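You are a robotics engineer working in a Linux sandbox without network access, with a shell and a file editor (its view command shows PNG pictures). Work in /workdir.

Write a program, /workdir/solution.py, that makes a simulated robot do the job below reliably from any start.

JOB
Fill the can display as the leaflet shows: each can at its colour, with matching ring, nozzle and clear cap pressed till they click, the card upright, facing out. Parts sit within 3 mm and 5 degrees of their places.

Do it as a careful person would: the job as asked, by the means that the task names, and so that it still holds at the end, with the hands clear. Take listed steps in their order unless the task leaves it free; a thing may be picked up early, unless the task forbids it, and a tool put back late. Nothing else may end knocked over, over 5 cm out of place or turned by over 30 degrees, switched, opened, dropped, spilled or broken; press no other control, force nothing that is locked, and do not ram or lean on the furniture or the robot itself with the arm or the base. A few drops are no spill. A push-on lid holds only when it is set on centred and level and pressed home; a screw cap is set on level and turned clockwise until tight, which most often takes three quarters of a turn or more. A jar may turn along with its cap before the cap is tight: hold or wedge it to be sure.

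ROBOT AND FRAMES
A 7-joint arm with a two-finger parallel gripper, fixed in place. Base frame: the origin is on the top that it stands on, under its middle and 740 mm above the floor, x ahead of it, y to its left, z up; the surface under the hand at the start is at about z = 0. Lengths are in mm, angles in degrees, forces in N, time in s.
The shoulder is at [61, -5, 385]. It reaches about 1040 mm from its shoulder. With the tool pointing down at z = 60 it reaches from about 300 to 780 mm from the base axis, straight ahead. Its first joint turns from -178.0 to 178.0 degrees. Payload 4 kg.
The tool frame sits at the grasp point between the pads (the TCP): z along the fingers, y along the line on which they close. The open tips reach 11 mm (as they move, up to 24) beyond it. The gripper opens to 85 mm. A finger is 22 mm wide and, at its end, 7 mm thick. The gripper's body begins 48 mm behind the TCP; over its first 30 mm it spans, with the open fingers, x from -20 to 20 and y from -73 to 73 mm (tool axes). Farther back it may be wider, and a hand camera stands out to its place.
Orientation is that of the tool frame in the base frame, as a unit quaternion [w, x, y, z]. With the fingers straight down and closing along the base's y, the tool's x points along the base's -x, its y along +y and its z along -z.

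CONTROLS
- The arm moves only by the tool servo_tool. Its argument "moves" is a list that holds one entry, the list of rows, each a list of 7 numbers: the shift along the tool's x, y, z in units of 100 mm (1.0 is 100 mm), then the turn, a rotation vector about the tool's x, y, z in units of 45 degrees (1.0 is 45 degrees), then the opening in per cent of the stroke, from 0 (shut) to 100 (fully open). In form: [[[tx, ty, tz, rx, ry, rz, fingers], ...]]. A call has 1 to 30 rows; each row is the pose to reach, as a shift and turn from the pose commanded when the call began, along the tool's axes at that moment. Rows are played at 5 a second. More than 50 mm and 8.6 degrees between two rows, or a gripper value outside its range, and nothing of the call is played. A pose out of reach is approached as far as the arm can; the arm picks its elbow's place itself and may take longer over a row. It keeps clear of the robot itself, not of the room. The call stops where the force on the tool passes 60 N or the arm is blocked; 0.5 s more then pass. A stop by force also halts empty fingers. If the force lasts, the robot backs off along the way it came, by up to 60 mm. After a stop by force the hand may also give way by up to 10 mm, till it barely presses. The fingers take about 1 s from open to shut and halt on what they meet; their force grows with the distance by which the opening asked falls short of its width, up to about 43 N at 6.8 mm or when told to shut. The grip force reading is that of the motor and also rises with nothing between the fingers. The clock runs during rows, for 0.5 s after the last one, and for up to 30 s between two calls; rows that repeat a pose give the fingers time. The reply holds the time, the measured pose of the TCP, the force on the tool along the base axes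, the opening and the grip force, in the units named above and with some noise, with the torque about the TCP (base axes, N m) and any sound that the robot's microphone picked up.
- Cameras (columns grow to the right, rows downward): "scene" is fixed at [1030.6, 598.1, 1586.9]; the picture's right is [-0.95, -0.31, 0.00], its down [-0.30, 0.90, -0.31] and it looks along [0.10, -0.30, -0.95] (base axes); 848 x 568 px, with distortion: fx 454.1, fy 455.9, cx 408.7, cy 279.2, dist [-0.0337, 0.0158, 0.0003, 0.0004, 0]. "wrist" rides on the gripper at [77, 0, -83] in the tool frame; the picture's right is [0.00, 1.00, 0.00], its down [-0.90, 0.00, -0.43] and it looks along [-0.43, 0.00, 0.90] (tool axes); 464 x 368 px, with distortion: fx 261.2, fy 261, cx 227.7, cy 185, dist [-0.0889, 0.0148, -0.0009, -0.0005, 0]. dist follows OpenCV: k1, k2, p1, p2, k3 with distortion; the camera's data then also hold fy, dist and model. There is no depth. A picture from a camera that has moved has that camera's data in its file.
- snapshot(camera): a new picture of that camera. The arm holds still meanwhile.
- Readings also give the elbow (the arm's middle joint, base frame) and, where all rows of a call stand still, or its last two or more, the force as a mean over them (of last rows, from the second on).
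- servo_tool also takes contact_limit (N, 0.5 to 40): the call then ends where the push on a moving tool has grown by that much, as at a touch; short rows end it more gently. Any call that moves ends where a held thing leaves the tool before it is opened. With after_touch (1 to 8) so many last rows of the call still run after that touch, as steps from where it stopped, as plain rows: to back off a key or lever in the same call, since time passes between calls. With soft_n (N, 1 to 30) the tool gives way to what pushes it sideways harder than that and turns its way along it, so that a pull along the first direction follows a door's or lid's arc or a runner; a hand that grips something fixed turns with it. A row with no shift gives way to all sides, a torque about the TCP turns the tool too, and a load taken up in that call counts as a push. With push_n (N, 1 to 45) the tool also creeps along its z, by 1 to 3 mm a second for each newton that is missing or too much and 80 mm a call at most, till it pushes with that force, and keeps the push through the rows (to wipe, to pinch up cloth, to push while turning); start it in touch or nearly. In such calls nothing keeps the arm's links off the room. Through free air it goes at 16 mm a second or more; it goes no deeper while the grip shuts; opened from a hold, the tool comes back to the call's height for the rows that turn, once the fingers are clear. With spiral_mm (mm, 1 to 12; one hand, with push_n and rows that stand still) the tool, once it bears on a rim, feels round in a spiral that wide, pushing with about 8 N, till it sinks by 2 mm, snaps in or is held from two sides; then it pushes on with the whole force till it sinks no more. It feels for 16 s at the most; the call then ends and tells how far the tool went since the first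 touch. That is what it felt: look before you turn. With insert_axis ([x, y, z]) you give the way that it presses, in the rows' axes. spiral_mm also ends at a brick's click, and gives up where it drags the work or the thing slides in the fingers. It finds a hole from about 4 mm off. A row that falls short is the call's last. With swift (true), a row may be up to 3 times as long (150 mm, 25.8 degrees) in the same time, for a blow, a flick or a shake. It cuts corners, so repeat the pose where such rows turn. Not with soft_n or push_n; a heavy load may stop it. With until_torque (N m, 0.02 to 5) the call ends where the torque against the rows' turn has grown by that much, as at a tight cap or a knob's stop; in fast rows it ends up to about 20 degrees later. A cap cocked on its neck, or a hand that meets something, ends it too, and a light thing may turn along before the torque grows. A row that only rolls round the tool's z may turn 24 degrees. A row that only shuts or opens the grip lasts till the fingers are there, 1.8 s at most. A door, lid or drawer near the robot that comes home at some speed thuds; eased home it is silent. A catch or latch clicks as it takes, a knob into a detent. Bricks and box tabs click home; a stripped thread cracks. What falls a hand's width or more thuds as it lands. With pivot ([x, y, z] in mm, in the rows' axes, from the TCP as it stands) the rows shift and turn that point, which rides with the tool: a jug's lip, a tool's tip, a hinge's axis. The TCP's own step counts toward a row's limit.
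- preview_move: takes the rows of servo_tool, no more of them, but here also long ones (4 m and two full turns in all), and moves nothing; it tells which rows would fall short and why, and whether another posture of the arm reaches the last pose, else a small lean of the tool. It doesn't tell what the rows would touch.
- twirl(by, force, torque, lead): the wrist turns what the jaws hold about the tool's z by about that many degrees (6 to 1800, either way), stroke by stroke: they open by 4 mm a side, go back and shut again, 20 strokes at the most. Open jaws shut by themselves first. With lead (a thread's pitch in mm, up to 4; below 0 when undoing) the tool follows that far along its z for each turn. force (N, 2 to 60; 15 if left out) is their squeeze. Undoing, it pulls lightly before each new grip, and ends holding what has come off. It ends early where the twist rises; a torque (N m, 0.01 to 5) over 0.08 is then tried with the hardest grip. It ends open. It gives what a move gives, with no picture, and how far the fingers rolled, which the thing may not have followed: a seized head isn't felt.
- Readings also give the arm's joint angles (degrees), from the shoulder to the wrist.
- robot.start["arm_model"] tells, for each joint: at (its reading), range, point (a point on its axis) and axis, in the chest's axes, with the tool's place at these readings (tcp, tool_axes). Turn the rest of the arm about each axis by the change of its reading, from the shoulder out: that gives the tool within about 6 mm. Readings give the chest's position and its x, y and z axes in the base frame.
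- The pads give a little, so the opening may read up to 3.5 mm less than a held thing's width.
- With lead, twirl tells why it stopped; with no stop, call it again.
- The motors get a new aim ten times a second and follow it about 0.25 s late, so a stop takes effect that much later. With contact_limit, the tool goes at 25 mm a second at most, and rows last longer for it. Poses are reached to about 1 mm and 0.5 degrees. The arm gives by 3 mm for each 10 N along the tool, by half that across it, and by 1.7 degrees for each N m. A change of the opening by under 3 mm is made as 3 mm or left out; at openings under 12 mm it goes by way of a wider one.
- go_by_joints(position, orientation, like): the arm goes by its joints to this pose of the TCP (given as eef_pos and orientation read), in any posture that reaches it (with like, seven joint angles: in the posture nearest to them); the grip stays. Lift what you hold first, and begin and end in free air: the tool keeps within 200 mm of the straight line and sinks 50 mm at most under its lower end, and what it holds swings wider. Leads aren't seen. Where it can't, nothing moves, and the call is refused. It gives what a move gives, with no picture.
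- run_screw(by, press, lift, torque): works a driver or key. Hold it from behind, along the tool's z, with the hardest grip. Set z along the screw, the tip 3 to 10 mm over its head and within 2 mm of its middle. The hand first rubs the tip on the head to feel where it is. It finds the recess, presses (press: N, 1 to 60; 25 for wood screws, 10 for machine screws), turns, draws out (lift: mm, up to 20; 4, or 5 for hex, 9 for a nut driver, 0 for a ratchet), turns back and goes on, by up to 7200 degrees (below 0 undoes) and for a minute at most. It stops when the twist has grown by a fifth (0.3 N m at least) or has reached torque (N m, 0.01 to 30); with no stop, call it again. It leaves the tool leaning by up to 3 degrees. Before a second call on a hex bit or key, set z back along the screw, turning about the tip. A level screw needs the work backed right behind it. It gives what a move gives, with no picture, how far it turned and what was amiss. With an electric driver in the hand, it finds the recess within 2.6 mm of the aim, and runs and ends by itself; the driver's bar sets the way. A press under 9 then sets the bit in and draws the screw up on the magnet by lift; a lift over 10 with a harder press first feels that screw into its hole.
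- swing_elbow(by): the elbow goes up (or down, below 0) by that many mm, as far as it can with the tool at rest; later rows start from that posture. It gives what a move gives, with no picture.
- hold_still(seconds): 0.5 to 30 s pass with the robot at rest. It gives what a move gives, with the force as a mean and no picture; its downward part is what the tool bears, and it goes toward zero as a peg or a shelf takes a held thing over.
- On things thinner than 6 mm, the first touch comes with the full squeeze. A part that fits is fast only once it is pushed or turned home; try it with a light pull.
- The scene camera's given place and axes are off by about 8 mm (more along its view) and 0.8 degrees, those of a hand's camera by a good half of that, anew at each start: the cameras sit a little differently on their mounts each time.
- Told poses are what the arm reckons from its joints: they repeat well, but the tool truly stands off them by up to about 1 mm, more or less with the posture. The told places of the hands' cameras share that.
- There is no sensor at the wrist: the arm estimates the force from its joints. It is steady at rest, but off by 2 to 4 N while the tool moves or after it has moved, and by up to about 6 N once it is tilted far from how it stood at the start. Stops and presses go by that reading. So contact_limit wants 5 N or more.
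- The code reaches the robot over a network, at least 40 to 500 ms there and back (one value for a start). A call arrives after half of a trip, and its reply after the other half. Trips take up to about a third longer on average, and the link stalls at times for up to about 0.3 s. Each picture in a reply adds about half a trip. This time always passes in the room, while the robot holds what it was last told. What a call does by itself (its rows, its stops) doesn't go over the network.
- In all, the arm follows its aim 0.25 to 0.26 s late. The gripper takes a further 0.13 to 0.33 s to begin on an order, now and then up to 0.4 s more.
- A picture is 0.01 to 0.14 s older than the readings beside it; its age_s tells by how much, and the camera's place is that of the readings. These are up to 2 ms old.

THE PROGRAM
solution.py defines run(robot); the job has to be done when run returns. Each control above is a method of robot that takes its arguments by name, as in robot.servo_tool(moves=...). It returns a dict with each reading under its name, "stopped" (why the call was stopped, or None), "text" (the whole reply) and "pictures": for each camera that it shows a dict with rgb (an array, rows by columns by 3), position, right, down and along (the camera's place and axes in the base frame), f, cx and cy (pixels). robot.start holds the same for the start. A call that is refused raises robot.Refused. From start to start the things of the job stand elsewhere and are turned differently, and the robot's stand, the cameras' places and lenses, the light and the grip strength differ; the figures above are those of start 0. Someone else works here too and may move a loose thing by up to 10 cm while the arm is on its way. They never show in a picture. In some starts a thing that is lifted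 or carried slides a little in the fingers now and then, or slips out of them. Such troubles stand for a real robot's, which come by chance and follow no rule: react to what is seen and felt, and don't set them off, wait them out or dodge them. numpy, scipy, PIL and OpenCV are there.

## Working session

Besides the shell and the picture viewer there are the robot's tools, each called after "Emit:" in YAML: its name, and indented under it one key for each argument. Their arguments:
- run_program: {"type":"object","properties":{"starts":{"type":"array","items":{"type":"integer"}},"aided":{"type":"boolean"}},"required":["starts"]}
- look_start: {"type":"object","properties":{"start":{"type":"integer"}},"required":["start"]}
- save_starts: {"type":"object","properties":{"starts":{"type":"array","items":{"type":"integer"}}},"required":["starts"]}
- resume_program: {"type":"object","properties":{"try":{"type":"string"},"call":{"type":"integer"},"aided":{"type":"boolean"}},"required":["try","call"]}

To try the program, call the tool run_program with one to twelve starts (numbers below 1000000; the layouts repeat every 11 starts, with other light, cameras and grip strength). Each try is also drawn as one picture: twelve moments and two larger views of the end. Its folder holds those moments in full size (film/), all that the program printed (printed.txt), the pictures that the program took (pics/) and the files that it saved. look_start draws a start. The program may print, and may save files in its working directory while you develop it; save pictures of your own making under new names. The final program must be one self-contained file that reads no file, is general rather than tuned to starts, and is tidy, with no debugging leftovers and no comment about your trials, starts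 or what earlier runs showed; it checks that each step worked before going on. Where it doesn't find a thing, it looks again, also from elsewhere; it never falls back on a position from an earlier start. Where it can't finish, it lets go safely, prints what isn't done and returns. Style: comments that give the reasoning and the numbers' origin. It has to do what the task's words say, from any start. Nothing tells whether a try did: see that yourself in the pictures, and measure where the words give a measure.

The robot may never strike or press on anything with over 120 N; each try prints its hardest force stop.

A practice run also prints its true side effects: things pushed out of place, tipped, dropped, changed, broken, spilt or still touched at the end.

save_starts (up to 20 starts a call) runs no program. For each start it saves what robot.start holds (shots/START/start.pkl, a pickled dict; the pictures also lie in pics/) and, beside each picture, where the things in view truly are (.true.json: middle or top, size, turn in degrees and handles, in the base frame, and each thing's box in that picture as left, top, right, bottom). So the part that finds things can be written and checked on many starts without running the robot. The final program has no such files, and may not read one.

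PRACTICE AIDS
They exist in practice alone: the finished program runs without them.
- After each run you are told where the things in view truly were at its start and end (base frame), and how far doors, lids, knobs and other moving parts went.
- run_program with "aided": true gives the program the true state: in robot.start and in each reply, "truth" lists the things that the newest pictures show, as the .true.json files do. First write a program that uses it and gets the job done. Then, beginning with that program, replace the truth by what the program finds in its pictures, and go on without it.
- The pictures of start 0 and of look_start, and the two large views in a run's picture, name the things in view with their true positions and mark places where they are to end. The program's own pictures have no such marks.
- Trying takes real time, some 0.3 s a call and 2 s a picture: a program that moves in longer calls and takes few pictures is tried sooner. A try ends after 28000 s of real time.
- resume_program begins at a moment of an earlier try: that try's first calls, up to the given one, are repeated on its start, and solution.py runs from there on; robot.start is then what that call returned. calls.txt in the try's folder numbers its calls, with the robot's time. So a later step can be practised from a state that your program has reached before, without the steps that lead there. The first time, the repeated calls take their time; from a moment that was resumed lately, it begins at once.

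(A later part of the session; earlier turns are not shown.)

```bash
cd /workdir/my; cat src/h_job.py src/z_debug.py
```

```text
# ----------------------------------------------------------------------------------- the job

HOVER = 45          # a carried part arrives this far above where it would first touch
# Where a part rests on its mate instead of going in, these offsets are tried in turn. A ring has
# the least play, 1.3 mm all round, so the offsets are that far apart.
PECKS = [(0, 0), (0, 0)] + [(r * np.cos(a), r * np.sin(a)) for r, turn in ((1.6, 0), (3, .5))
                            for a in (np.array([0, 3, 1, 4, 2, 5]) + turn) * np.pi / 3]
# Overview pictures as (bearing, the camera's distance from the base axis, its height, its pitch outwards).
SWEEP = ([(b, 450, 520, 15) for b in (3, -25, -53)] + [(b, 390, 520, -15) for b in (-63, -30, 3, 36, 69)]
         + [(b, 450, 520, 15) for b in (80, 55, 30)])


class Job:
    def __init__(self, robot):
        self.scene = Scene()
        self.arm = Arm(robot, self.scene)
        self.planner = Planner(self.arm)

    # -- looking

    def look_at(self, place, distance, count, subject=(), earlier=(), side=(0, 0, 0)):
        views = []
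        for _ in range(count):
            self.arm.travel(self.planner.vantage(place, distance, [*earlier, *views], subject, side))
            views.append(self.arm.look())
        return views

    def glance(self, *how, **more):
        """Like look_at, but a place that is out of the camera's reach just gives no pictures."""
        try:
            return self.look_at(*how, **more)
        except Dropped:
            raise
        except Trouble:
            return []

    def sweep(self):
        """Pictures of the whole table. Only the room straight ahead is known to be free, so the arm
        first swings there; from then on the hand stays well inside what it has seen to be table."""
        arm, views, seen = self.arm, [], None
        arm.rise(max(400 - arm.T[2, 3], 0))
        x, y, _ = arm.T[:3, 3] - SHOULDER
        arm.travel(arm.joints - np.degrees(np.arctan2(y, x)) * np.eye(7)[0])
        for bearing, out, height, pitch in SWEEP:
            eye = SHOULDER * X + cylindrical(out, np.radians(bearing), height)
            if seen is None or abs(bearing) < 10 or cv2.pointPolygonTest(seen, tuple(eye[:2]), True) > 125:
                axes = downward(bearing + 180, -pitch - 25.5)
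                arm.travel(easiest(pose(eye - axes @ CAMERA[:3, 3], axes))[0])
                views.append(arm.look())
                seen = cv2.convexHull(self.scene.bare_table(views))
        return views

    def survey(self):
        scene, arm = self.scene, self.arm
        arm.fingers(STROKE)
        views = self.sweep()
        scene.find_table(views)
        for _ in range(4):
            count, found = len(views), scene.find_leaflet(views)
            if not found:
                views += self.glance(scene.leaflet.centre, 480, 2, [scene.leaflet], views)
            for place in self.search_places(arm.T[:3, 3]):
                if sum(view.shows(place, 750) for view in views) < 2:
                    views += self.glance(place, 480, 1, earlier=views)
            if len(views) > count:
                scene.find_table(views)
            if found:
                break
        else:
            raise Trouble('the leaflet, which stands in the way of the arm, cannot be made out')
        arm.unknown_below = 140             # the cans are the next tallest
        if not scene.find_holder(views):
            views += self.search_holder()
        views += self.look_at(scene.holder.centre, 290, 4, [scene.holder])
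        scene.calibrate(views)
        scene.fit([scene.leaflet], views, 3 * SLIDE)
        scene.find_boards(views)
        # Most parts stand on or near the boards. Whatever else seems to be a part gets two close looks too.
        for board in scene.boards:
            views += self.look_at(board.centre, 330, 2)
        for _ in range(2):
            scene.find_parts(views)
            count = len(views)
            for part in scene.known([scene.leaflet, scene.holder]):
                close = [view for view in views if view.shows(part.centre, 450)]
                views += self.look_at(part.centre, 300, 2 - len(close), scene.parts, close)
            if len(views) == count:
                break
        for part in scene.parts[:4] + [scene.card]:
            if part.T is None:
                self.search(part)
        arm.unknown_below = 0

    def search_places(self, near):
        """Places to look at, one picture's width apart over the table, the nearest first."""
        places = chart_points(0, step=220).reshape(-1, 3)
        places = places[(self.scene.inside_table(places) > 20) & (norm(places - SHOULDER * X, axis=1) < 950)]
        places = [p for p in places if min(t.distance(p[None] + Z)[0] for t in self.scene.known() + ROBOT) > 0]
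        return sorted(places, key=lambda p: norm(p - near))

    def search_with(self, find, near, name):
        """Look round a place, then ever further off, till find succeeds on the latest pictures."""
        views = []
        for i, place in enumerate([near] + self.search_places(near)):
            fresh = self.glance(place, 340, 2 if i else 3)
            views = views[-4:] + fresh
            if fresh and find(views):
                return views
        raise Trouble(f'the {name} is nowhere to be seen')

    def search_holder(self):
        holder = self.scene.holder
        near = np.array([520., 0, 0]) if holder.T is None else holder.centre
        return self.search_with(self.scene.find_holder, near, holder.name)

    def search(self, part):
        near = self.scene.holder.centre if part.last_seen is None else part.last_seen
        part.T = None
        self.search_with(lambda views: self.scene.find(part, views), near, part.name)

    def inspect(self, part):
        """Measure a loose part from two sides. Anything near it that has gone from its place is
        found again too, since it may now stand in the hand's way."""
        scene, part.missed_at = self.scene, []
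        for _ in range(4):
            if part.T is None:
                self.search(part)
            part.last_seen = part.centre
            views = self.look_at(part.centre, 165 + part.height / 2, 2, [part])
            scene.locate(part, views, part.last_seen, 8 + part.height / 10, part.T)
            if part.toppled:
                views += self.look_at(part.centre, 165 + part.height / 2, 2, [part], views)
                scene.locate(part, views, part.centre, 8, part.T)
            if scene.presence(part, views)[0] > part.evident and not scene.gone(part, views):
                scene.settle(part, views)
                gone = [p for p in scene.known([part, scene.leaflet]) if not p.seated and scene.gone(p, views)]
                for other in gone:
                    self.find_again(other, views)
                if not gone or not scene.gone(part, self.look_at(part.centre, 200, 1, [part])):
                    return views
            part.missed_at.append(part.last_seen)
            scene.find(part, views)
        raise Trouble(f'the {part.name} cannot be made out')

    def find_again(self, thing, views):
        if thing is self.scene.holder:
            if not self.scene.find_holder(views):
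                self.search_holder()
        else:
            thing.last_seen = thing.centre
            if not self.scene.find(thing, views):
                self.search(thing)

    # -- taking

    def check_place(self, part, views):
        """Take one more picture of a part that the hand is coming to, and fit it afresh."""
        views.append(self.arm.look())
        before = part.T
        self.scene.fit([part], views, [1.5, 1.5, 0, 0, 0, 1.5], doubt=[2, 2, 0, 0, 0, 2])
        if norm(part.T[:3, 3] - before[:3, 3]) > 5 or self.scene.gone(part, views[-1:]):
            part.T = before
            raise Trouble(f'the {part.name} is no longer where it was')

    def pick(self, part):
        """Take a part and lift it. Tell whether it may go straight to its place."""
        arm, scene = self.arm, self.scene
        arm.fingers(STROKE)
        self.inspect(part)
        _, tool, above = self.planner.take(part)
        if tool is None:
            raise Trouble(f'the hand finds no room to take the {part.name}')
        relative, toppled = inv(part.T) @ tool, part.toppled
        arm.fingers(part.width + 2 * PLAY)
        arm.travel(above)
        top, views = arm.T[2, 3], []
        try:
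            self.check_place(part, views)
            arm.reach(shifted(part.T @ relative, (top - tool[2, 3]) * Z))
            if arm.feel(part.T @ relative) and arm.T[2, 3] > tool[2, 3] + 2:
                part.shunned.append(tool)
                raise Trouble(f'the fingers met something beside the {part.name}')
            self.check_place(part, views)
            arm.reach(part.T @ relative)
            arm.take(part)
        except Trouble:
            arm.rise(top - arm.T[2, 3])
            raise
        bottom = apply(arm.T @ arm.grip, part.skin())[:, 2].min()
        tops = [t.top for t in scene.known([scene.leaflet]) if t.distance(arm.T[None, :3, 3])[0] < 150]
        arm.rise(max(max(tops, default=0) + 20 - bottom, 60))
        return not toppled

    # -- putting

    def check_grip(self, view):
        """See whether the part has slid or swung between the pads. What lies behind it can feign
        that, so the same must show again from higher up, against another background. Only coloured
        parts show well enough in the hand; for the others it is left to feel."""
        arm = self.arm
        grip = self.seen_grip(view) if arm.load.colour else arm.grip
        if not np.allclose(grip, arm.grip):
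            arm.rise(35)
            again = self.seen_grip(arm.look())
            if norm(apply(again - grip, arm.load.skin()), axis=1).mean() < 1.5 + arm.load.height / 40:
                arm.grip, view.held[0].T = again, view.tool @ again

    def seen_grip(self, view):
        """A picture from one side tells a slide, a shift and a swing apart poorly, so each further freedom
        must pay for itself with a clearly better match. Of a small part it can only tell a slide."""
        held = view.held[0]
        axes = view.tool[:3, :3] @ about(Y, np.degrees(np.arctan2(*view.tool[2, [0, 2]])))      # z is up
        score = self.scene.scorer([held], [view])
        slides = shifted(held.T, np.outer(np.linspace(-1, .5, 46) * min(held.height / 2, 20), axes[:, 2]))
        poses = [held.T, slides[score(slides, .5).argmax()]]
        for swing in (0, 3) if held.height > 30 else ():
            self.scene.fit([held], [view], [2, 0, 3, 0, swing, 0], axes)
            poses.append(held.T)
            held.T = poses[0]
        scores = score(np.array(poses), 1)
        self.report_grip(poses, scores[None], view)
        return inv(view.tool) @ poses[(scores / [1, 1.15, 1.3, 1.42][:len(poses)]).argmax()]

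    def report_grip(self, *a):
        pass

    def check_display(self, views, pocket):
        """Measure the holder, and the can that a part is to go on. Tell whether it is about where it was."""
        scene = self.scene
        before = scene.holder.T
        scene.fit(scene.display(), views, 2 * SLIDE)
        if scene.presence(scene.holder, views[-1:])[0] < scene.holder.evident:
            self.find_again(scene.holder, views[-1:])
        if abs(scene.holder.T - before)[:3, 3].max() > 8 or norm(turn_between(before, scene.holder.T)) > 3:
            return False
        if pocket and scene.stack(pocket):
            scene.fit(scene.stack(pocket), views, [1, 1, 0, 0, 0, 0], doubt=[.6, .6, 0, 0, 0, 0])
        return True

    def hand_for(self, goal):
        """The hand pose, nearest to the present one, that holds the load at a goal."""
        arm = self.arm
        if arm.load.round:
            turn = goal[:3, :3].T @ (arm.aim @ arm.grip)[:3, :3]
            goal = goal @ pose(axes=about(Z, np.degrees(np.arctan2(turn[1, 0] - turn[0, 1], turn[0, 0] + turn[1, 1]))))
        return goal @ inv(arm.grip)

    def deliver(self, part, may_insert):
        """Bring the part in the hand home if this grip allows it, else to where it can be taken anew."""
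        arm = self.arm
        for _ in range(6):
            home, tool, above = self.planner.bring(part, arm.grip, may_insert)
            goal = tool @ arm.grip
            arm.travel(above)
            view = arm.look()
            self.check_grip(view)
            if norm(turn_between(self.hand_for(goal), tool)) > 8:
                continue
            if not home:
                self.set_down(part, goal)
                may_insert = True
            else:
                in_holder = inv(self.scene.home(part)) @ goal
                if self.check_display([view], part.pocket):
                    may_insert = self.insert(part, in_holder, view)
            if not arm.load:
                return
        raise Trouble(f'the {part.name} could not be brought to its place')

    def set_down(self, part, goal):
        arm = self.arm
        arm.reach(shifted(self.hand_for(goal), 12 * Z))
        arm.feel(shifted(self.hand_for(goal), -6 * Z))
        if part is self.scene.card:
            return self.regrip_card(goal[2, 3])
        arm.release()
        arm.rise(part.top - arm.T[2, 3] + 50)

    def regrip_card(self, floor):
        """Only an upright hand fits between the caps. So the card is stood on its edge, where the
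        half-open fingers keep it from falling while the hand rights itself about them."""
        arm, card = self.arm, self.scene.card
        arm.release(5)
        card.T = on_surface([*card.T[:2, 3], floor], np.degrees(np.arctan2(card.T[1, 0], card.T[0, 0])))
        relative = inv(upright_grip(card, arm.grip))
        arm.reach(card.T @ relative)
        self.scene.measure_card(arm.look())
        arm.reach(card.T @ relative)
        arm.take(card)
        arm.rise(60)

    def insert(self, part, in_holder, first_view):
        """Feel the part into its place and leave it there. Return False if it will not go in with
        this grip; if the holder has moved, the part just stays in the hand."""
        arm, scene, views = self.arm, self.scene, [first_view]
        clicks, lift = arm.clicks, (part.entry + 12) * Z
        for peck in PECKS:
            arm.reach(shifted(self.hand_for(scene.home(part) @ in_holder), lift))
            views.append(arm.look())
            self.check_grip(views[-1])
            if not self.check_display(views, part.pocket):
                arm.rise(HOVER)
                return True
            # A touch may shift the holder, so only the next picture counts after it.
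            views, home = [], scene.home(part)
            tool = shifted(self.hand_for(home @ in_holder), home[:3, :2] @ peck)
            arm.reach(shifted(tool, lift))
            arm.feel(shifted(tool, -7 * Z))
            is_in = arm.T[2, 3] - tool[2, 3] < part.engaged
            fast = arm.clicks > clicks or is_in and (not part.snaps or arm.press(22))
            if fast or arm.T[2, 3] - tool[2, 3] < min(part.engaged, 5):
                self.leave(part, fast)
                return True
            arm.reach(shifted(tool, lift))
        arm.rise(HOVER)
        return False

    def leave(self, part, fast):
        """Let go of a part that is in its place, and make sure that it is."""
        arm, scene = self.arm, self.scene
        arm.release()
        part.T = scene.home(part)
        arm.rise(max(part.top - arm.T[2, 3] + 45, 50))
        if not fast:
            self.press_home(part)
        part.seated = True
        views = [arm.look()]
        self.check_display(views, part.pocket)
        if not part.snaps and (scene.gone(part, views) or part is scene.card and not self.card_is_home()):
            part.seated = False
            raise Trouble(f'the {part.name} did not stay in its place')

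    def card_is_home(self):
        """Look at the card from in front, and measure how deep and how level it stands in its slot."""
        scene, card = self.scene, self.scene.card
        home = scene.home(card)
        views = self.look_at(card.centre, 220, 1, [card], side=-home[:3, 1])
        scene.fit(scene.display(), views, 2 * SLIDE)
        scene.fit([card], views, [1.5, 0, 2, 0, 1.5, 0], home[:3, :3])
        scene.face_card(views, home)
        return (scene.presence(card, views)[0] > card.evident and abs(card.T - home)[2, 3] < 3
                and norm(turn_between(home, card.T)) < 4)

    def press_home(self, part):
        """A weak grip slides on a part before it clicks; then the fingertips press on its top instead."""
        arm = self.arm
        opening = 25 if isinstance(part, Ring) else 0       # astride the valve cup, or together
        arm.fingers(opening)
        heading = np.degrees(np.arctan2(arm.T[1, 1], arm.T[0, 1])) - 90
        tool = pose(part.T[:3, 3] + (part.height + fingertip(opening)) * Z, downward(heading))
        clicks = arm.clicks
        arm.reach(shifted(tool, 30 * Z))
        arm.reach(shifted(tool, 12 * Z))
        there = arm.feel(shifted(tool, -7 * Z))
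        clicked = arm.clicks > clicks or there and arm.press(35)
        arm.rise(50)
        arm.fingers(STROKE)
        if not (there or clicked):
            part.last_seen, part.T = part.centre * [1, 1, 0], None
            raise Trouble(f'the {part.name} fell off its can')
        if not clicked:
            raise Trouble(f'the {part.name} did not click')

    # -- the whole

    def fit_part(self, part):
        may_insert = True
        for _ in range(7):
            try:
                if not self.arm.load:
                    may_insert = self.pick(part)
                self.deliver(part, may_insert)
            except Trouble as trouble:
                print(f'{trouble}; trying again')
            if part.seated:
                return
        raise Trouble(f'the {part.name} could not be fitted')

    def fill(self):
        scene = self.scene
        self.survey()
        for kind in (Can, Ring, Nozzle, Cap, Card):
            # The nearest first, since the hand leans over them to reach the farther ones.
            parts = sorted((p for p in scene.parts if isinstance(p, kind)),
                           key=lambda p: np.inf if p.T is None else norm((p.centre - SHOULDER)[:2]))
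            for part, pocket in zip(parts, COLOURS):
                if kind in (Nozzle, Cap):
                    part.pocket = pocket
                self.fit_part(part)

    def withdraw(self):
        """Put down what is still in the hand, and lift the hand clear of everything."""
        arm = self.arm
        if arm.load:
            _, tool, above = self.planner.bring(arm.load, arm.grip, False)
            arm.travel(above)
            arm.feel(shifted(tool, -7 * Z))
            arm.release()
        arm.rise(max(280 - arm.T[2, 3], 0))


def run(robot):
    job = Job(robot)
    try:
        job.fill()
    except (Trouble, Blocked, robot.Refused) as trouble:
        print(f'Stopped: {trouble}.')
    try:
        job.withdraw()
    except (Trouble, Blocked, robot.Refused) as trouble:
        print(f'The hand may not be clear: {trouble}.')
    left = [part.name for part in job.scene.parts if not part.seated]
    print('Not done: ' + ', '.join(left) + '.' if left else 'The display is filled.')
# ===== development only =====
import os, pickle, time, traceback
np.set_printoptions(suppress=True, precision=1, linewidth=200)
cv2.setNumThreads(1)
_MAXT=12
_MODE=open('/workdir/my/mode.txt').read().split()
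class _D: troubles=0; calls=0; t=0; depth=0; truth=None; states={}; job=None; f=None; pic=0; cands=[]
def log(*a):
    if _D.f is None: _D.f=open('log.txt','a')
    print('%4d %6.1f c%4.0f '%(_D.calls,_D.t,time.process_time())+' '*_D.depth, *a, file=_D.f, flush=True)
class _Robot:
    def __init__(s, r): s._r=r; s.start=r.start; s.Refused=r.Refused
    def __getattr__(s, n):
        def call(**k):
            try: r=getattr(s._r,n)(**k)
            except s.Refused as e:
                _D.calls+=1; log('REFUSED',n,e); raise
            _D.calls+=1; _D.t=r.get('time',_D.t)
            if r.get('truth') is not None and n=='snapshot': _D.truth=r['truth']
            if n=='snapshot': _D.pic=_D.calls; log('pic',_D.calls)
            else:
                log('.',n[:5],len(k['moves'][0]) if 'moves' in k else '', 'T' if 'contact_limit' in k else '',np.array(r['eef_pos']),'F',np.array(r.get('mean force',r['force'])),'op',r['opening'],'g',r['gripper_force'],
                    'q',np.round(r['joint angles']).astype(int) if n[0]=='g' else '', r['stopped'] or '', r.get('heard') or '')
            return r
        return call
def _name(n):
    for a,b in ((' pocket',''),(' colour',''),('spray ',''),('clear over',''),('can display ',''),('display ','')): n=n.replace(a,b)
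    return n
def _true(p,T=None):
    if _D.truth is None: return ''
    T=p.T if T is None else T
    if T is None: return 'lost'
    tr=_D.truth; 
    if isinstance(tr,dict): tr=tr.get('things') or [t for v in tr.values() for t in (v['things'] if isinstance(v,dict) else v)]
    c=[t for t in tr if _name(t['name'])==p.name]
    if not c: return 'nt'
    ce=T[:3,3]+T[:3,2]*p.height/2
    t=min(c,key=lambda t:norm(ce-t['centre']))
    dy='' if p.round else ' dyaw%.1f'%((np.degrees(np.arctan2(T[1,0],T[0,0]))-t['yaw']+180)%360-180)
    return 'ERR %s tilt %.0f/%.0f%s'%(ce-t['centre'],angle_from_up(T[:3,2]),t.get('tilt',0),dy)
def _desc(p,T=None):
    T=p.T if T is None else T
    if T is None: return p.name+' None'
    return '%s %s t%.0f y%.0f %s'%(p.name,T[:3,3]+T[:3,2]*p.height/2,angle_from_up(T[:3,2]),np.degrees(np.arctan2(T[1,0],T[0,0])),_true(p,T))
def _wrap(cls,name,after=None,enter=True):
    if not hasattr(cls,name): return
    f=getattr(cls,name)
    def g(self,*a,**k):
        if enter: log('>',name,*[x.name if isinstance(x,Thing) else x for x in a if isinstance(x,(Thing,str,int,float))]); _D.depth+=1
        try: r=f(self,*a,**k)
        except Trouble as e:
            if not hasattr(e,'told'):
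                e.told=1; log('!! TROUBLE',e); _D.troubles+=1
                if _D.troubles>=_MAXT: raise RuntimeError('too many troubles')
            raise
        finally: _D.depth-=enter
        if after: after(self,r,*a)
        return r
    setattr(cls,name,g)
def _snap(sc):
    return dict(offset=sc.camera.offset,tint=copy.copy(sc.camera.table_tint),table=sc.table and (sc.table.T,tuple(sc.table.size)),boards=[(b.T,tuple(b.size)) for b in sc.boards],
                things=[{k:copy.deepcopy(v) for k,v in vars(t).items() if k!='original'} for t in (sc.leaflet,sc.holder,*sc.parts)])
def _restore(sc,s):
    sc.camera.offset,sc.camera.table_tint,sc.table=s['offset'],s['tint'],Thing('table',*s['table']); sc.boards=[Thing('board',T,z) for T,z in s['boards']]
    for t,d in zip((sc.leaflet,sc.holder,*sc.parts),s['things']): vars(t).update(d)
def _fit(sc,r,things,views,*a):
    s=_snap(sc)
    for v in views[-3:]: _D.states[v.n]=dict(s,opening=v.opening,subject=things[0].name,held=[(h.name,h.T) for h in v.held])
def _look(arm,v): v.n=_D.pic; _D.states[v.n]=dict(_snap(arm.scene),opening=v.opening,subject=None,held=[(h.name,h.T) for h in v.held])
def _dump(): pickle.dump(_D.states,open('states.pkl','wb'))
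def _lean(T): return 'lean%.0f head%.0f'%(angle_from_up(-T[:3,2]),np.degrees(np.arctan2(T[1,1],T[0,1]))-90)
_wrap(Scene,'fit',_fit,False); _wrap(Arm,'look',_look,False)
_wrap(Scene,'calibrate',lambda s,r,*a:log('offset',s.camera.offset[:3,3],turn_between(np.eye(4),s.camera.offset),_desc(s.holder)),False)
_wrap(Scene,'find',lambda s,r,p,*a:log('find',[_desc(q) for q in s.parts if q.name==p.name and not q.seated]),False)
_wrap(Scene,'locate',None,False)
Scene.report_candidate=lambda s,p,pl,score,pr,vi: pr>.3 and log('   cand',p.name,p.centre.round(),'t%.0f s%.0f p%.2f v%.1f'%(angle_from_up(p.T[:3,2]),score,pr,vi))
Scene.report_merit=lambda s,m: log('leaflet',m*100,s.leaflet.T[:2,3])
_wrap(Job,'card_is_home',lambda j,r:log('card home',r,_desc(j.scene.card),(inv(j.scene.home(j.scene.card))@j.scene.card.T)[:3,3]))
Job.report_grip=lambda j,P,sc,v: log('gripfit',' | '.join('%s p%.0f s%s'%((inv(P[0])@T)[[0,2],3],turn_between(P[0],T)[1],s.round()) for T,s in zip(P,sc.T)))
for n in 'survey sweep search search_holder find_again pick deliver set_down regrip_card insert leave press_home withdraw'.split(): _wrap(Job,n)
_wrap(Job,'inspect',lambda j,r,p:log('=',_desc(p),'pres',[round(float(j.scene.presence(p,[v])[0]),2) for v in r]))
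_wrap(Job,'check_place',lambda j,r,p,v:log('place',_desc(p),'pres %.2f %.2f'%j.scene.presence(p,v[-1:])),False)
_wrap(Job,'check_grip',lambda j,r,v:log('grip',j.arm.grip[:3,3],'pitch %.1f'%np.degrees(np.arctan2(j.arm.grip[0,2],j.arm.grip[2,2])),_desc(j.arm.load,v.tool@j.arm.grip)),False)
_wrap(Job,'check_display',lambda j,r,v,pk:log('display',r,_desc(j.scene.holder),'pres %.2f %.2f'%j.scene.presence(j.scene.holder,v[-1:]),[_desc(p) for p in j.scene.stack(pk)[:1]]),False)
_wrap(Planner,'take',lambda s,r,p,*a:a or r[1] is None or log('take c%.1f'%r[0],r[1][:3,3],_lean(r[1]),'q',r[2].round()),False)
_wrap(Planner,'bring',lambda s,r,p,*a:log('bring',r[0],r[1][:3,3],_lean(r[1]),'q',r[2].round()),False)
_wrap(Arm,'take',lambda s,r,p:log('took',s.grip[:3,3],'pitch %.1f'%np.degrees(np.arctan2(s.grip[0,2],s.grip[2,2]))),False)
_wrap(Arm,'press',lambda s,r,*a:log('pressed',r),False)
_fp=Job.fit_part
def _fit_part(j,p):
    if p.seated: return
    pickle.dump(dict(_snap(j.scene),asked=j.arm.asked),open('ck_%d.pkl'%_D.calls,'wb')); _dump()
    log('#### PART',p.name,p.pocket); _fp(j,p)
Job.fit_part=_fit_part
def _report(j):
    for p in j.scene.known([j.scene.leaflet]): log('SURVEY',_desc(p))
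    log('SURVEY lost',[p.name for p in j.scene.parts if p.T is None])
_wrap(Job,'survey',lambda j,r:_report(j),False)
if 'survey' in _MODE:
    def _fill(j):
        j.survey(); _dump()
        for p in j.scene.parts[3:]:
            try: j.inspect(p)
            except Trouble: pass
    Job.fill=_fill
_run=run
def run(robot):
    r=_Robot(robot); _D.t=robot.start['time']
    if robot.start['time']>1:
        path=open('/workdir/my/resume.txt').read().strip(); _D.calls=int(path.split('_')[-1][:-4])
        def survey(j):
            s=pickle.load(open(path,'rb')); _restore(j.scene,s); j.arm.asked=s['asked']; j.arm.unknown_below=0
        Job.survey=survey
    try: _run(r)
    except Exception:
        log(traceback.format_exc()); print(traceback.format_exc()[-200:])
    finally: _dump(); log('END')
```

```bash
cd /workdir/my; cat lg.sh; cat ov.py | head -70; ls ../runs | tail -14; grep -n "TROUBLE\|#### PART" ../runs/020_*38*/log.txt | cut -c1-150
```

```text
#!/bin/bash
# lg.sh RUN FROM TO [all]  : compact log
f=$(ls -d /workdir/runs/$1* | head -1)/log.txt
awk -v a=$2 -v b=$3 '$1>=a && $1<=b' $f | sed -E 's/^ *([0-9]+) +([0-9]+)\.[0-9] c *[0-9]+ +/\1 /; s/  +/ /g; s/\[ /[/g; s/ \]/]/g' | { if [ "$4" = all ]; then grep -v " cand \| pic "; else grep -v "^[0-9]* \. \| pic \| cand "; fi; } | cut -c1-${W:-200}
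# python my/ov.py RUN n1,n2,... [cols] [z]   overlays of a run's pictures with the scene as fitted
from off import *
import pickle
def restore(s):
    sc=Scene(); sc.camera.offset,sc.camera.table_tint,sc.table=s['offset'],s['tint'],Thing('table',*s['table']) if isinstance(s['table'],tuple) else None; sc.boards=[Thing('board',T,z) for T,z in s['boards']]
    for t,d in zip((sc.leaflet,sc.holder,*sc.parts),s['things']): vars(t).update(d)
    return sc
def rundir(r): return glob.glob(f'/workdir/runs/{r}*')[0] if not os.path.isdir(f'/workdir/runs/{r}') else f'/workdir/runs/{r}'
def picfile(d,n):
    ns=[int(l.split()[0]) for l in open(d+'/log.txt') if ' pic ' in l]
    fs=sorted(glob.glob(d+'/pics/*wrist.png'),key=lambda f:int(os.path.basename(f).split('_')[0]))
    return fs[-len(ns):][ns.index(n)]
def getview(d,n,sc,st):
    v=mkview(sc.camera,picfile(d,n),st['opening']); v.n=n
    for name,T in st['held']:
        o=next((p for p in sc.parts if p.name==name and p.T is None),None) or min((p for p in sc.parts if p.name==name),key=lambda p:norm(p.T-T))
        h=copy.copy(o); h.T=T; h.gripped=True; v.held.append(h)
    return v
if __name__=='__main__':
    d=rundir(sys.argv[1]); S=pickle.load(open(d+'/states.pkl','rb')); ims=[]
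    a=sys.argv[2]
    ns=[n for n in S if int(a.split('-')[0])<=n<=int(a.split('-')[1])] if '-' in a else map(int,a.split(','))
    cols=int(sys.argv[3]) if len(sys.argv)>3 else 3
    for n in ns:
        st=S[n]; sc=restore(st); v=getview(d,n,sc,st)
        sub=[t for t in sc.known() if t.name==st['subject']]
        if len(sys.argv)>4 and sub:
            t=min(sub,key=lambda t:norm(t.centre-v.tool[:3,3])); im=zoom(v,t,px=1400//cols)
        else: im=overlay(v,sc.known()+v.held,min(1400/cols/464,2))
        cv2.putText(im,str(n),(5,20),0,.7,(255,255,0),2); ims.append(im)
    montage(ims,cols,'/workdir/my/a.png')
019_start31
019_start32
020_start26
020_start33
020_start34
020_start35
020_start36
020_start37
020_start38
020_start39
020_start40
020_start41
020_start42
020_start43
161:  46  148.3 c  59  #### PART green can green
205:  71  224.6 c  61  #### PART blue can blue
249:  96  275.9 c  62  #### PART red can red
294: 122  350.0 c  63  #### PART yellow can yellow
343: 152  420.5 c  65  #### PART yellow ring yellow
395: 184  472.2 c  67  #### PART blue ring blue
451: 220  531.8 c  68  #### PART red ring red
501: 250  577.8 c  69  #### PART green ring green
554: 283  632.0 c  70  #### PART nozzle red
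619: 331  740.0 c  81   !! TROUBLE the nozzle is no longer where it was
762: 437  930.5 c  85      !! TROUBLE the nozzle fell off its can
843: 486 1061.3 c  99    !! TROUBLE no place to look from
847: 487 1064.0 c  99    !! TROUBLE no place to look from
851: 488 1065.2 c  99    !! TROUBLE no place to look from
```

```bash
cd /workdir/my; W=170 ./lg.sh 020_start38 283 490 | head -120
```

```text
283 display True holder [622.4 50.5 15.] t0 y-8 ERR [0.4 -0.5 -0.] tilt 0/0 dyaw0.1 pres 1.00 0.57 ['green can [660.7 63.7 70.5] t0 y-8 ERR [0.7 -0.3 -0.5] tilt 0/0']
283 #### PART nozzle red
283 > pick nozzle
284 > inspect nozzle
295 = nozzle [322.8 134.4 7.4] t90 y11 ERR [-99.2 -62.6 -8.6] tilt 90/0 pres [0.48, 0.55, 1.0, 1.0]
295 take c13.6 [324.6 137. 31.] lean10 head-125 q [32. 43. 0. 126. 11. 21. 13.]
298 place nozzle [322.8 134.4 7.4] t90 y19 ERR [-99.2 -62.6 -8.6] tilt 90/0 pres 0.76 1.00
301 place nozzle [322.8 134.4 7.4] t90 y37 ERR [-99.2 -62.6 -8.6] tilt 90/0 pres 0.40 1.00
303 took [9.1 -0. 21.9] pitch -80.0
304 > deliver nozzle False
304 bring False [451.8 -462.1 30.6] lean10 head-230 q [-50. 67. 0. 53. 0. 70. 0.]
308 grip [9.1 -0. 21.9] pitch -80.0 nozzle [449.7 -459.7 60.3] t90 y-130 ERR [27.7 -656.7 44.3] tilt 90/0
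308 > set_down nozzle
312 > pick nozzle
313 > inspect nozzle
324 = nozzle [450.6 -461.2 7.4] t90 y-68 ERR [28.6 -658.2 -8.6] tilt 90/0 pres [1.0, 0.99, 0.59, 0.85]
324 take c12.3 [451.3 -461.9 31.4] lean0 head-229 q [-50. 60. 0. 70. -0. 50. 0.]
328 place nozzle [450.7 -461.1 7.4] t90 y-65 ERR [28.7 -658.1 -8.6] tilt 90/0 pres 1.00 1.00
331 !! TROUBLE the nozzle is no longer where it was
332 > pick nozzle
333 > inspect nozzle
337 find ['nozzle [501.7 295.8 16.] t0 y0 ERR [0.7 -0.2 -0.] tilt 0/0', 'nozzle [526.4 330. 16.] t0 y0 ERR [0.4 0. -0.] tilt 0/0', 'nozzle [394.2 -403.2 7.4] t90 y-141 ER
350 = nozzle [394.4 -403.6 7.4] t90 y60 ERR [-27.6 -600.6 -8.6] tilt 90/0 pres [1.0, 0.61, 1.0, 1.0]
350 take c9.0 [404.3 -415.7 26.7] lean30 head-231 q [-50. 77. 0. 38. -0. 95. -0.]
353 place nozzle [394. -403.3 7.4] t90 y57 ERR [-28. -600.3 -8.6] tilt 90/0 pres 1.00 1.00
356 place nozzle [394. -403.1 7.4] t90 y52 ERR [-28. -600.1 -8.6] tilt 90/0 pres 0.95 1.00
358 took [-11.1 0. 29.4] pitch 119.9
359 > deliver nozzle False
359 bring False [433.6 -448.6 24.3] lean60 head-215 q [-63. 68. 0. 122. 26. -70. 5.]
364 grip [-11.1 0. 29.4] pitch 119.9 nozzle [450. -460.7 60.9] t0 y145 ERR [28. -657.7 44.9] tilt 0/0
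364 > set_down nozzle
368 > pick nozzle
369 > inspect nozzle
376 = nozzle [450.6 -460.7 8.] t0 y-2 ERR [28.6 -657.7 -8.] tilt 0/0 pres [0.82, 0.9]
376 take c0.3 [450.6 -460.7 27.] lean0 head-230 q [-50. 60. 0. 70. -0. 49. -0.]
379 place nozzle [450.3 -460.8 8.] t0 y-2 ERR [28.3 -657.8 -8.] tilt 0/0 pres 0.78 1.00
382 place nozzle [450.2 -460.5 8.] t0 y-2 ERR [28.2 -657.5 -8.] tilt 0/0 pres 0.49 1.00
384 took [-0.1 -0. 27.5] pitch 180.0
385 > deliver nozzle True
385 bring True [516.8 83.6 153.5] lean0 head-173 q [10. 34. 0. 99. 0. 46. -3.]
388 grip [-0.1 -0. 27.5] pitch 180.0 nozzle [516.6 83.8 186.6] t0 y-173 ERR [94.6 -113.2 170.6] tilt 0/0
388 display True holder [622.9 50.1 15.] t0 y-8 ERR [0.9 -0.9 -0.] tilt 0/0 dyaw-0.1 pres 1.00 0.39 ['red can [517.4 83.5 70.5] t0 y-8 ERR [0.4 0.5 -0.5] tilt 0/0']
388 > insert nozzle
390 grip [-0.1 -0. 27.5] pitch 180.0 nozzle [517.7 83.1 153.9] t0 y-173 ERR [95.7 -113.9 137.9] tilt 0/0
390 display True holder [623. 50. 15.] t0 y-8 ERR [1. -1. -0.] tilt 0/0 dyaw-0.1 pres 1.00 0.32 ['red can [517.5 83.5 70.5] t0 y-8 ERR [0.5 0.5 -0.5] tilt 0/0']
400 pressed False
403 grip [-0.1 -0. 27.5] pitch 180.0 nozzle [517.3 83.2 153.1] t0 y-173 ERR [95.3 -113.8 137.1] tilt 0/0
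403 display True holder [623.5 49.7 15.] t0 y-8 ERR [1.5 -1.3 -0.] tilt 0/0 dyaw-0.2 pres 1.00 0.32 ['red can [518.1 83.5 70.5] t0 y-8 ERR [0.1 -0.5 -0.5] tilt 0/0']
413 pressed False
416 grip [-0.1 -0. 27.5] pitch 180.0 nozzle [518.1 83.6 153.1] t0 y-173 ERR [96.1 -113.4 137.1] tilt 0/0
416 display True holder [623.5 49.7 15.] t0 y-8 ERR [1.5 -1.3 -0.] tilt 0/0 dyaw-0.1 pres 1.00 0.28 ['red can [518.3 83.5 70.5] t0 y-8 ERR [0.3 -0.5 -0.5] tilt 0/0']
429 pressed False
429 > leave nozzle False
431 > press_home nozzle
437 !! TROUBLE the nozzle fell off its can
437 > pick nozzle
438 > inspect nozzle
438 > search nozzle
445 find ['nozzle [501.7 295.8 16.] t0 y0 ERR [0.7 -0.2 -0.] tilt 0/0', 'nozzle [526.4 330. 16.] t0 y0 ERR [0.4 0. -0.] tilt 0/0', 'nozzle None', 'nozzle [422. 196.2 16.]
449 find ['nozzle [501.7 295.8 16.] t0 y0 ERR [0.7 -0.2 -0.] tilt 0/0', 'nozzle [526.4 330. 16.] t0 y0 ERR [0.4 0. -0.] tilt 0/0', 'nozzle None', 'nozzle [422. 196.2 16.]
453 find ['nozzle [501.7 295.8 16.] t0 y0 ERR [0.7 -0.2 -0.] tilt 0/0', 'nozzle [526.4 330. 16.] t0 y0 ERR [0.4 0. -0.] tilt 0/0', 'nozzle None', 'nozzle [422. 196.2 16.]
457 find ['nozzle [501.7 295.8 16.] t0 y0 ERR [0.7 -0.2 -0.] tilt 0/0', 'nozzle [526.4 330. 16.] t0 y0 ERR [0.4 0. -0.] tilt 0/0', 'nozzle None', 'nozzle [422. 196.2 16.]
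461 find ['nozzle [501.7 295.8 16.] t0 y0 ERR [0.7 -0.2 -0.] tilt 0/0', 'nozzle [526.4 330. 16.] t0 y0 ERR [0.4 0. -0.] tilt 0/0', 'nozzle None', 'nozzle [422. 196.2 16.]
465 find ['nozzle [501.7 295.8 16.] t0 y0 ERR [0.7 -0.2 -0.] tilt 0/0', 'nozzle [526.4 330. 16.] t0 y0 ERR [0.4 0. -0.] tilt 0/0', 'nozzle None', 'nozzle [422. 196.2 16.]
471 find ['nozzle [501.7 295.8 16.] t0 y0 ERR [0.7 -0.2 -0.] tilt 0/0', 'nozzle [526.4 330. 16.] t0 y0 ERR [0.4 0. -0.] tilt 0/0', 'nozzle None', 'nozzle [422. 196.2 16.]
475 find ['nozzle [501.7 295.8 16.] t0 y0 ERR [0.7 -0.2 -0.] tilt 0/0', 'nozzle [526.4 330. 16.] t0 y0 ERR [0.4 0. -0.] tilt 0/0', 'nozzle None', 'nozzle [422. 196.2 16.]
481 find ['nozzle [501.7 295.8 16.] t0 y0 ERR [0.7 -0.2 -0.] tilt 0/0', 'nozzle [526.4 330. 16.] t0 y0 ERR [0.4 0. -0.] tilt 0/0', 'nozzle None', 'nozzle [422. 196.2 16.]
486 find ['nozzle [501.7 295.8 16.] t0 y0 ERR [0.7 -0.2 -0.] tilt 0/0', 'nozzle [526.4 330. 16.] t0 y0 ERR [0.4 0. -0.] tilt 0/0', 'nozzle [974.1 -477.4 8.] t0 y1 ERR [55
486 !! TROUBLE no place to look from
486 > pick nozzle
487 > inspect nozzle
487 !! TROUBLE no place to look from
487 > pick nozzle
488 > inspect nozzle
488 !! TROUBLE no place to look from
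488 > withdraw
489 END
```

```bash
cd /workdir/my; python ov.py 020_start38 286-331 5 z; W=170 ./lg.sh 020_start38 324 332 all;  W=170 ./lg.sh 020_start38 388 437 all | grep " \. "
```

```text
324 = nozzle [450.6 -461.2 7.4] t90 y-68 ERR [28.6 -658.2 -8.6] tilt 90/0 pres [1.0, 0.99, 0.59, 0.85]
324 take c12.3 [451.3 -461.9 31.4] lean0 head-229 q [-50. 60. 0. 70. -0. 50. 0.]
325 . servo 2 [472. -455.2 89.6] F [1.2 -0.6 -1.9] op 31.3 g 0.0 q 
326 . go_by [451. -461.8 131.6] F [-0.1 0.1 -1.9] op 31.3 g 0.0 q [-49 56 1 69 -1 55 1] 
327 . go_by [451.1 -461.5 81.5] F [2. 0.2 -1.] op 31.3 g 0.1 q [-49 60 1 70 -1 50 1] 
328 place nozzle [450.7 -461.1 7.4] t90 y-65 ERR [28.7 -658.1 -8.6] tilt 90/0 pres 1.00 1.00
329 . servo 3 [451.3 -461.5 82.4] F [2. 0.4 -0.9] op 31.3 g 0.1 q 
330 . servo 15 T [451.1 -462.1 31.8] F [0.7 -0.8 -1.4] op 31.3 g 0.0 q 
331 !! TROUBLE the nozzle is no longer where it was
332 . servo 3 [451. -461.8 81.5] F [-0.3 -0.9 -2.6] op 31.3 g 0.0 q 
332 > pick nozzle
389 . servo 4 [517.9 83. 173.5] F [0.5 -0.7 -3.] op 14.7 g 44.6 q 
391 . servo 3 [518. 83. 173.6] F [0.2 -0.7 -2.8] op 14.7 g 45.2 q 
392 . servo 9 T [518.1 83.8 160.4] F [-0.8 -1.1 -1.9] op 14.7 g 45.0 q stopped in row 5: the force on the tool changed by as much as was asked; the commanded pose now lie
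393 . servo 3 [517.3 83.3 160.3] F [-0.2 -0.7 -2.5] op 14.7 g 45.5 q 
394 . servo 3 [518.5 83.5 160.3] F [-1.2 -1. 2.7] op 14.7 g 44.5 q 
395 . servo 3 [518.7 83.4 160.3] F [-1.7 -1. 6.8] op 14.7 g 45.0 q 
396 . servo 3 [518.4 83.6 160.2] F [-1.9 -1.6 10.3] op 14.7 g 44.7 q 
397 . servo 3 [518.9 83.8 160.1] F [-2.7 -1.5 16.] op 14.7 g 45.0 q 
398 . servo 3 [519. 83.7 160.] F [-2.8 -1.3 19.5] op 14.7 g 44.1 q 
399 . servo 3 [519.2 84. 159.] F [-0.4 -1.5 22.5] op 14.7 g 45.0 q 
400 . servo 3 [518.6 83.4 159.5] F [1.1 -1. 0.2] op 14.7 g 45.0 q 
401 . servo 3 [517.6 83.1 172.8] F [0.6 -0.8 -2.5] op 14.7 g 44.5 q 
402 . servo 3 [517.6 83. 172.8] F [0.6 -0.8 -2.8] op 14.7 g 44.8 q 
404 . servo 3 [518.4 83.9 172.8] F [0.3 -0.6 -3.1] op 14.7 g 44.2 q 
405 . servo 9 T [518.7 83.5 159.5] F [1.1 0.2 -2.] op 14.7 g 44.8 q stopped in row 6: the force on the tool changed by as much as was asked; the commanded pose now lies o
406 . servo 3 [518.6 83.4 159.5] F [1. 0.1 -2.4] op 14.7 g 44.6 q 
407 . servo 3 [519. 83.5 159.5] F [0.1 -0.1 1.3] op 14.7 g 44.9 q 
408 . servo 3 [519.1 83.8 159.4] F [-0.1 -1. 6.7] op 14.7 g 44.5 q 
409 . servo 3 [519.4 83.8 159.2] F [-0. -0.7 10.] op 14.7 g 44.3 q 
410 . servo 3 [519.7 83.7 159.2] F [-0.2 -0.3 15.1] op 14.7 g 45.0 q 
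411 . servo 3 [519.6 83.9 159.1] F [0.8 -0.8 18.7] op 14.7 g 45.0 q 
412 . servo 3 [520. 83.7 158.7] F [1.4 -0.6 22.5] op 14.7 g 44.9 q 
413 . servo 3 [519. 83.5 159.3] F [1.4 -0.6 -0.7] op 14.7 g 44.9 q 
414 . servo 3 [518.2 83.7 172.7] F [1.7 -0.2 -2.6] op 14.7 g 44.5 q 
415 . servo 3 [518.3 83.7 172.7] F [1.7 -0.1 -2.9] op 14.7 g 45.0 q 
417 . servo 3 [520.4 83.5 172.7] F [1.2 0.1 -3.2] op 14.7 g 44.7 q 
418 . servo 9 T [520.2 82.9 159.] F [0.8 -1.4 -1.] op 14.7 g 44.9 q stopped in row 6: the force on the tool changed by as much as was asked; the commanded pose now lies o
419 . servo 3 [520.4 83. 159.] F [1.1 -1.5 -1.5] op 14.7 g 45.1 q 
420 . servo 3 [520.5 83.4 158.9] F [0.5 -2.4 2.] op 14.7 g 44.4 q 
421 . servo 3 [521.2 83.4 158.8] F [-0.2 -2.3 7.2] op 14.7 g 44.5 q 
422 . servo 3 [521.5 83.5 158.7] F [-0.3 -2. 10.5] op 14.7 g 44.4 q 
423 . servo 3 [521.6 83.6 158.5] F [0.7 -2. 15.2] op 14.7 g 44.4 q 
424 . servo 3 [521.6 83.6 158.5] F [1.2 -1.5 18.5] op 14.7 g 44.6 q 
425 . servo 3 [522.4 83.5 157.1] F [2.2 -0.9 20.3] op 14.7 g 44.3 q 
426 . servo 3 [522.1 83.3 154.5] F [4.5 -1.3 19.9] op 14.7 g 44.6 q 
427 . servo 3 [521.6 83.3 151.9] F [5.9 -1.1 19.8] op 14.7 g 44.9 q 
428 . servo 3 [522.3 83.3 151.1] F [6.8 -1.1 21.9] op 14.7 g 44.8 q 
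429 . servo 3 [520.7 83.4 151.8] F [2.1 -0.9 -0.] op 14.7 g 45.2 q 
430 . servo 2 [520.5 83. 150.4] F [1.5 -0.9 -1.2] op 26.5 g 0.1 q 
431 . servo 4 [520.4 83.1 201.3] F [-1.1 0.3 -3.3] op 26.5 g 0.1 q 
432 . servo 2 [520.5 83.1 201.2] F [-1.1 0.3 -3.4] op 0.0 g 31.7 q 
433 . servo 3 [518.5 82.9 195.8] F [-0.7 -0. -2.8] op 0.0 g 31.9 q 
434 . servo 3 [518.6 83.3 178.5] F [-0.7 0. -3.1] op 0.0 g 31.9 q 
435 . servo 7 T [518.6 83. 159.] F [2.3 -2.2 -1.2] op 0.0 g 32.3 q 
436 . servo 4 [518.2 83.1 209.4] F [0.4 1.3 -2.9] op 0.0 g 32.0 q 
437 . servo 2 [518.1 83.1 208.9] F [0.4 1.3 -2.9] op 85.1 g 0.0 q 
```

View /workdir/my/a.png

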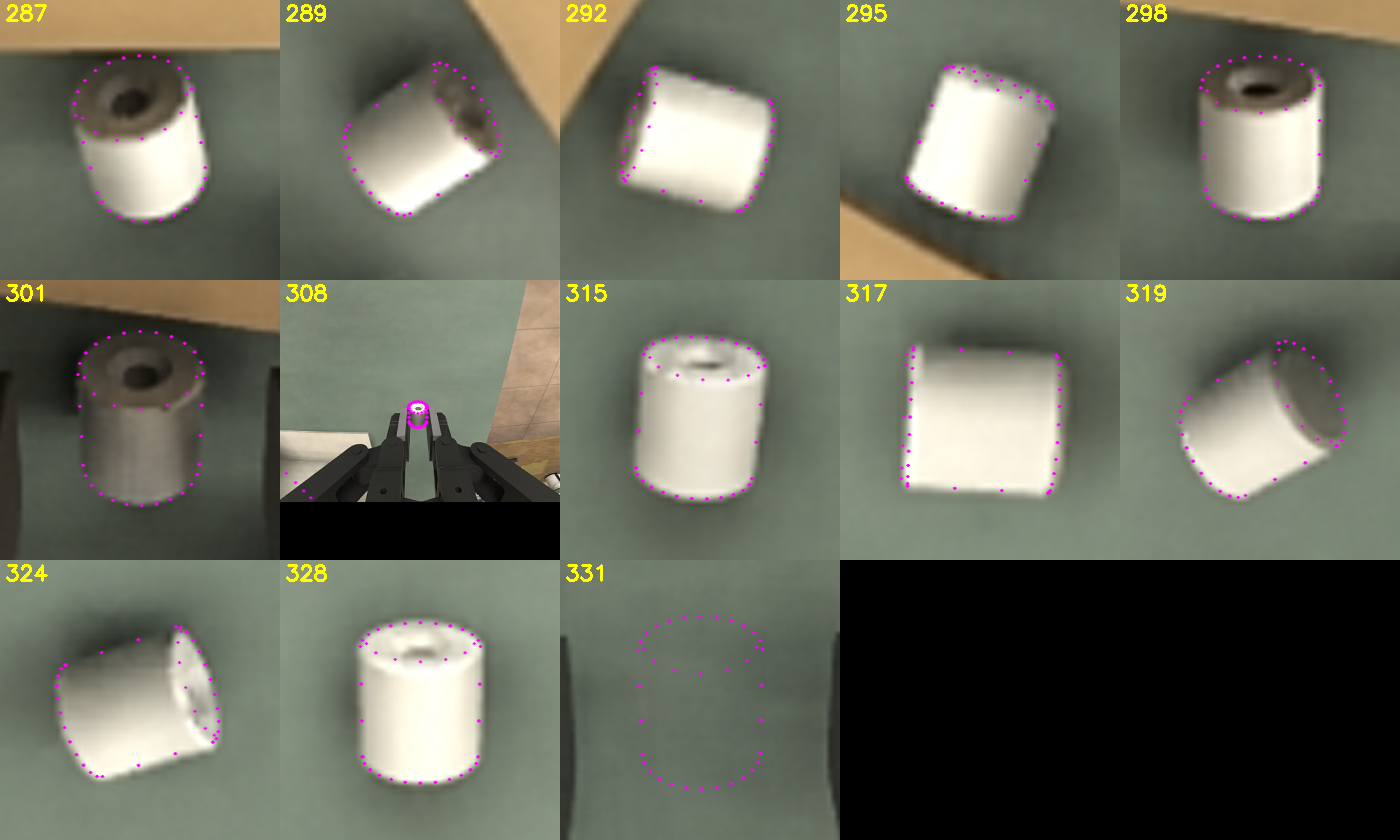

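```bash
cd /workdir/my; grep -n "TROUBLE\|#### PART\|SURVEY" ../runs/020_start40/log.txt | cut -c1-140 | sed -E 's/ +/ /g'; echo; grep "TROUBLE" ../runs/020_start41/log.txt ../runs/020_start35/log.txt ../runs/020_start26/log.txt| cut -c1-140 | sed -E 's/ +/ /g'
```

```text
136: 49 133.4 c 59 SURVEY holder [383.4 343.1 15. ] t0 y71 ERR [-0.6 -0.9 0. ] tilt 0/0 dyaw0.1
137: 49 133.4 c 59 SURVEY red can [ 279.9 -121.3 22.5] t90 y-179 ERR [-1.1 -2.3 0.5] tilt 90/90
138: 49 133.4 c 59 SURVEY yellow can [362.5 -72.6 62.5] t0 y-2 ERR [-0.5 -0.6 -0.5] tilt 0/0
139: 49 133.4 c 59 SURVEY green can [266.1 131.3 70.5] t0 y-0 ERR [-0.9 -0.7 -0.5] tilt 0/0
140: 49 133.4 c 59 SURVEY blue can [391. 131.3 70.5] t0 y3 ERR [-1. -0.7 -0.5] tilt 0/0
141: 49 133.4 c 59 SURVEY red ring [363.3 549. 14. ] t0 y2 ERR [-0.7 -1. -0. ] tilt 0/0
142: 49 133.4 c 59 SURVEY yellow ring [223.9 547.2 14. ] t0 y1 ERR [-1.1 -0.8 0. ] tilt 0/0
143: 49 133.4 c 59 SURVEY green ring [454.8 547. 14. ] t0 y-0 ERR [-1.2 -1. 0. ] tilt 0/0
144: 49 133.4 c 59 SURVEY blue ring [300.8 546.7 14. ] t0 y-0 ERR [-1.2 -1.3 0. ] tilt 0/0
145: 49 133.4 c 59 SURVEY nozzle [300.5 610.8 16. ] t0 y-2 ERR [-1.5 -1.2 0. ] tilt 0/0
146: 49 133.4 c 59 SURVEY nozzle [454.7 610.5 16. ] t0 y-0 ERR [-1.3 -1.5 -0. ] tilt 0/0
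147: 49 133.4 c 59 SURVEY nozzle [368.2 615.7 16. ] t0 y-0 ERR [-0.8 -1.3 -0. ] tilt 0/0
148: 49 133.4 c 59 SURVEY nozzle [203.4 616.7 16. ] t0 y-0 ERR [-98.6 4.7 -0. ] tilt 0/0
149: 49 133.4 c 59 SURVEY cap [454.9 692.6 27.5] t0 y-1 ERR [-1.1 -0.4 -0.5] tilt 0/0
150: 49 133.4 c 59 SURVEY cap [414.7 758.6 19.5] t0 y-1 ERR [-0.3 -0.4 -0.5] tilt 0/0
151: 49 133.4 c 59 SURVEY cap [118.3 640.1 19.5] t0 y-3 ERR [-135.7 -35.9 -8.5] tilt 0/0
152: 49 133.4 c 59 SURVEY cap [253.4 675.2 27.5] t0 y1 ERR [-0.6 -0.8 -0.5] tilt 0/0
153: 49 133.4 c 59 SURVEY card [440.1 47.9 40.5] t0 y87 ERR [-0.9 -1.1 -0.5] tilt 0/0 dyaw-0.4
154: 49 133.4 c 59 SURVEY lost []
155: 49 133.4 c 59 #### PART green can green
197: 72 201.2 c 60 #### PART red can red
245: 101 253.1 c 62 #### PART yellow can yellow
290: 127 302.2 c 63 #### PART blue can blue
333: 151 344.4 c 65 #### PART yellow ring yellow
351: 163 366.4 c 65 !! TROUBLE the yellow ring is no longer where it was
410: 200 430.0 c 67 #### PART blue ring blue
461: 231 482.6 c 69 #### PART red ring red
512: 262 533.3 c 70 #### PART green ring green
568: 298 600.6 c 71 #### PART nozzle red
616: 328 650.8 c 73 #### PART nozzle yellow
666: 360 707.8 c 74 #### PART nozzle green
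716: 392 762.8 c 76 #### PART nozzle blue
765: 423 816.1 c 78 #### PART cap red
909: 509 1021.2 c 95 !! TROUBLE the cap is nowhere to be seen
1064: 603 1253.1 c 113 !! TROUBLE the cap is nowhere to be seen
1216: 697 1486.4 c 131 !! TROUBLE the cap is nowhere to be seen
1362: 791 1714.8 c 146 !! TROUBLE the cap is nowhere to be seen
1514: 885 1945.4 c 163 !! TROUBLE the cap is nowhere to be seen
1672: 979 2174.6 c 178 !! TROUBLE the cap is nowhere to be seen
1822:1073 2405.8 c 194 !! TROUBLE the cap is nowhere to be seen

../runs/020_start41/log.txt: 130 319.3 c 64 !! TROUBLE the hand fell short of its place
../runs/020_start41/log.txt: 145 354.9 c 65 !! TROUBLE the hand fell short of its place
../runs/020_start41/log.txt: 160 390.5 c 67 !! TROUBLE the hand fell short of its place
../runs/020_start41/log.txt: 175 426.0 c 68 !! TROUBLE the hand fell short of its place
../runs/020_start35/log.txt: 65 196.6 c 61 !! TROUBLE the green can slipped out of the fingers
../runs/020_start35/log.txt: 87 235.2 c 63 !! TROUBLE the green can slipped out of the fingers
../runs/020_start35/log.txt: 103 266.8 c 65 !! TROUBLE the green can is no longer where it was
../runs/020_start35/log.txt: 223 408.0 c 69 !! TROUBLE the hand met something on its way
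../runs/020_start35/log.txt: 711 1132.1 c 104 !! TROUBLE the nozzle is no longer where it was
../runs/020_start35/log.txt: 924 1460.1 c 117 !! TROUBLE the card slipped out of the fingers
../runs/020_start35/log.txt:1012 1684.5 c 133 !! TROUBLE the card is nowhere to be seen
../runs/020_start35/log.txt:1114 1907.7 c 149 !! TROUBLE the card is nowhere to be seen
../runs/020_start35/log.txt:1201 2110.3 c 164 !! TROUBLE the card is nowhere to be seen
../runs/020_start35/log.txt:1289 2315.9 c 181 !! TROUBLE the card is nowhere to be seen
../runs/020_start35/log.txt:1376 2521.5 c 198 !! TROUBLE the card is nowhere to be seen
../runs/020_start35/log.txt:1463 2724.6 c 213 !! TROUBLE the card is nowhere to be seen
../runs/020_start26/log.txt: 293 547.0 c 73 !! TROUBLE the nozzle is no longer where it was
../runs/020_start26/log.txt: 592 1040.9 c 95 !! TROUBLE the card slipped out of the fingers
../runs/020_start26/log.txt: 668 1236.0 c 112 !! TROUBLE the card is nowhere to be seen
../runs/020_start26/log.txt: 746 1434.7 c 129 !! TROUBLE the card is nowhere to be seen
../runs/020_start26/log.txt: 824 1634.3 c 146 !! TROUBLE the card is nowhere to be seen
../runs/020_start26/log.txt: 980 2015.6 c 174 !! TROUBLE the card is nowhere to be seen
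../runs/020_start26/log.txt:1060 2224.5 c 188 !! TROUBLE the card is nowhere to be seen
../runs/020_start26/log.txt:1140 2432.6 c 203 !! TROUBLE the card is nowhere to be seen
```

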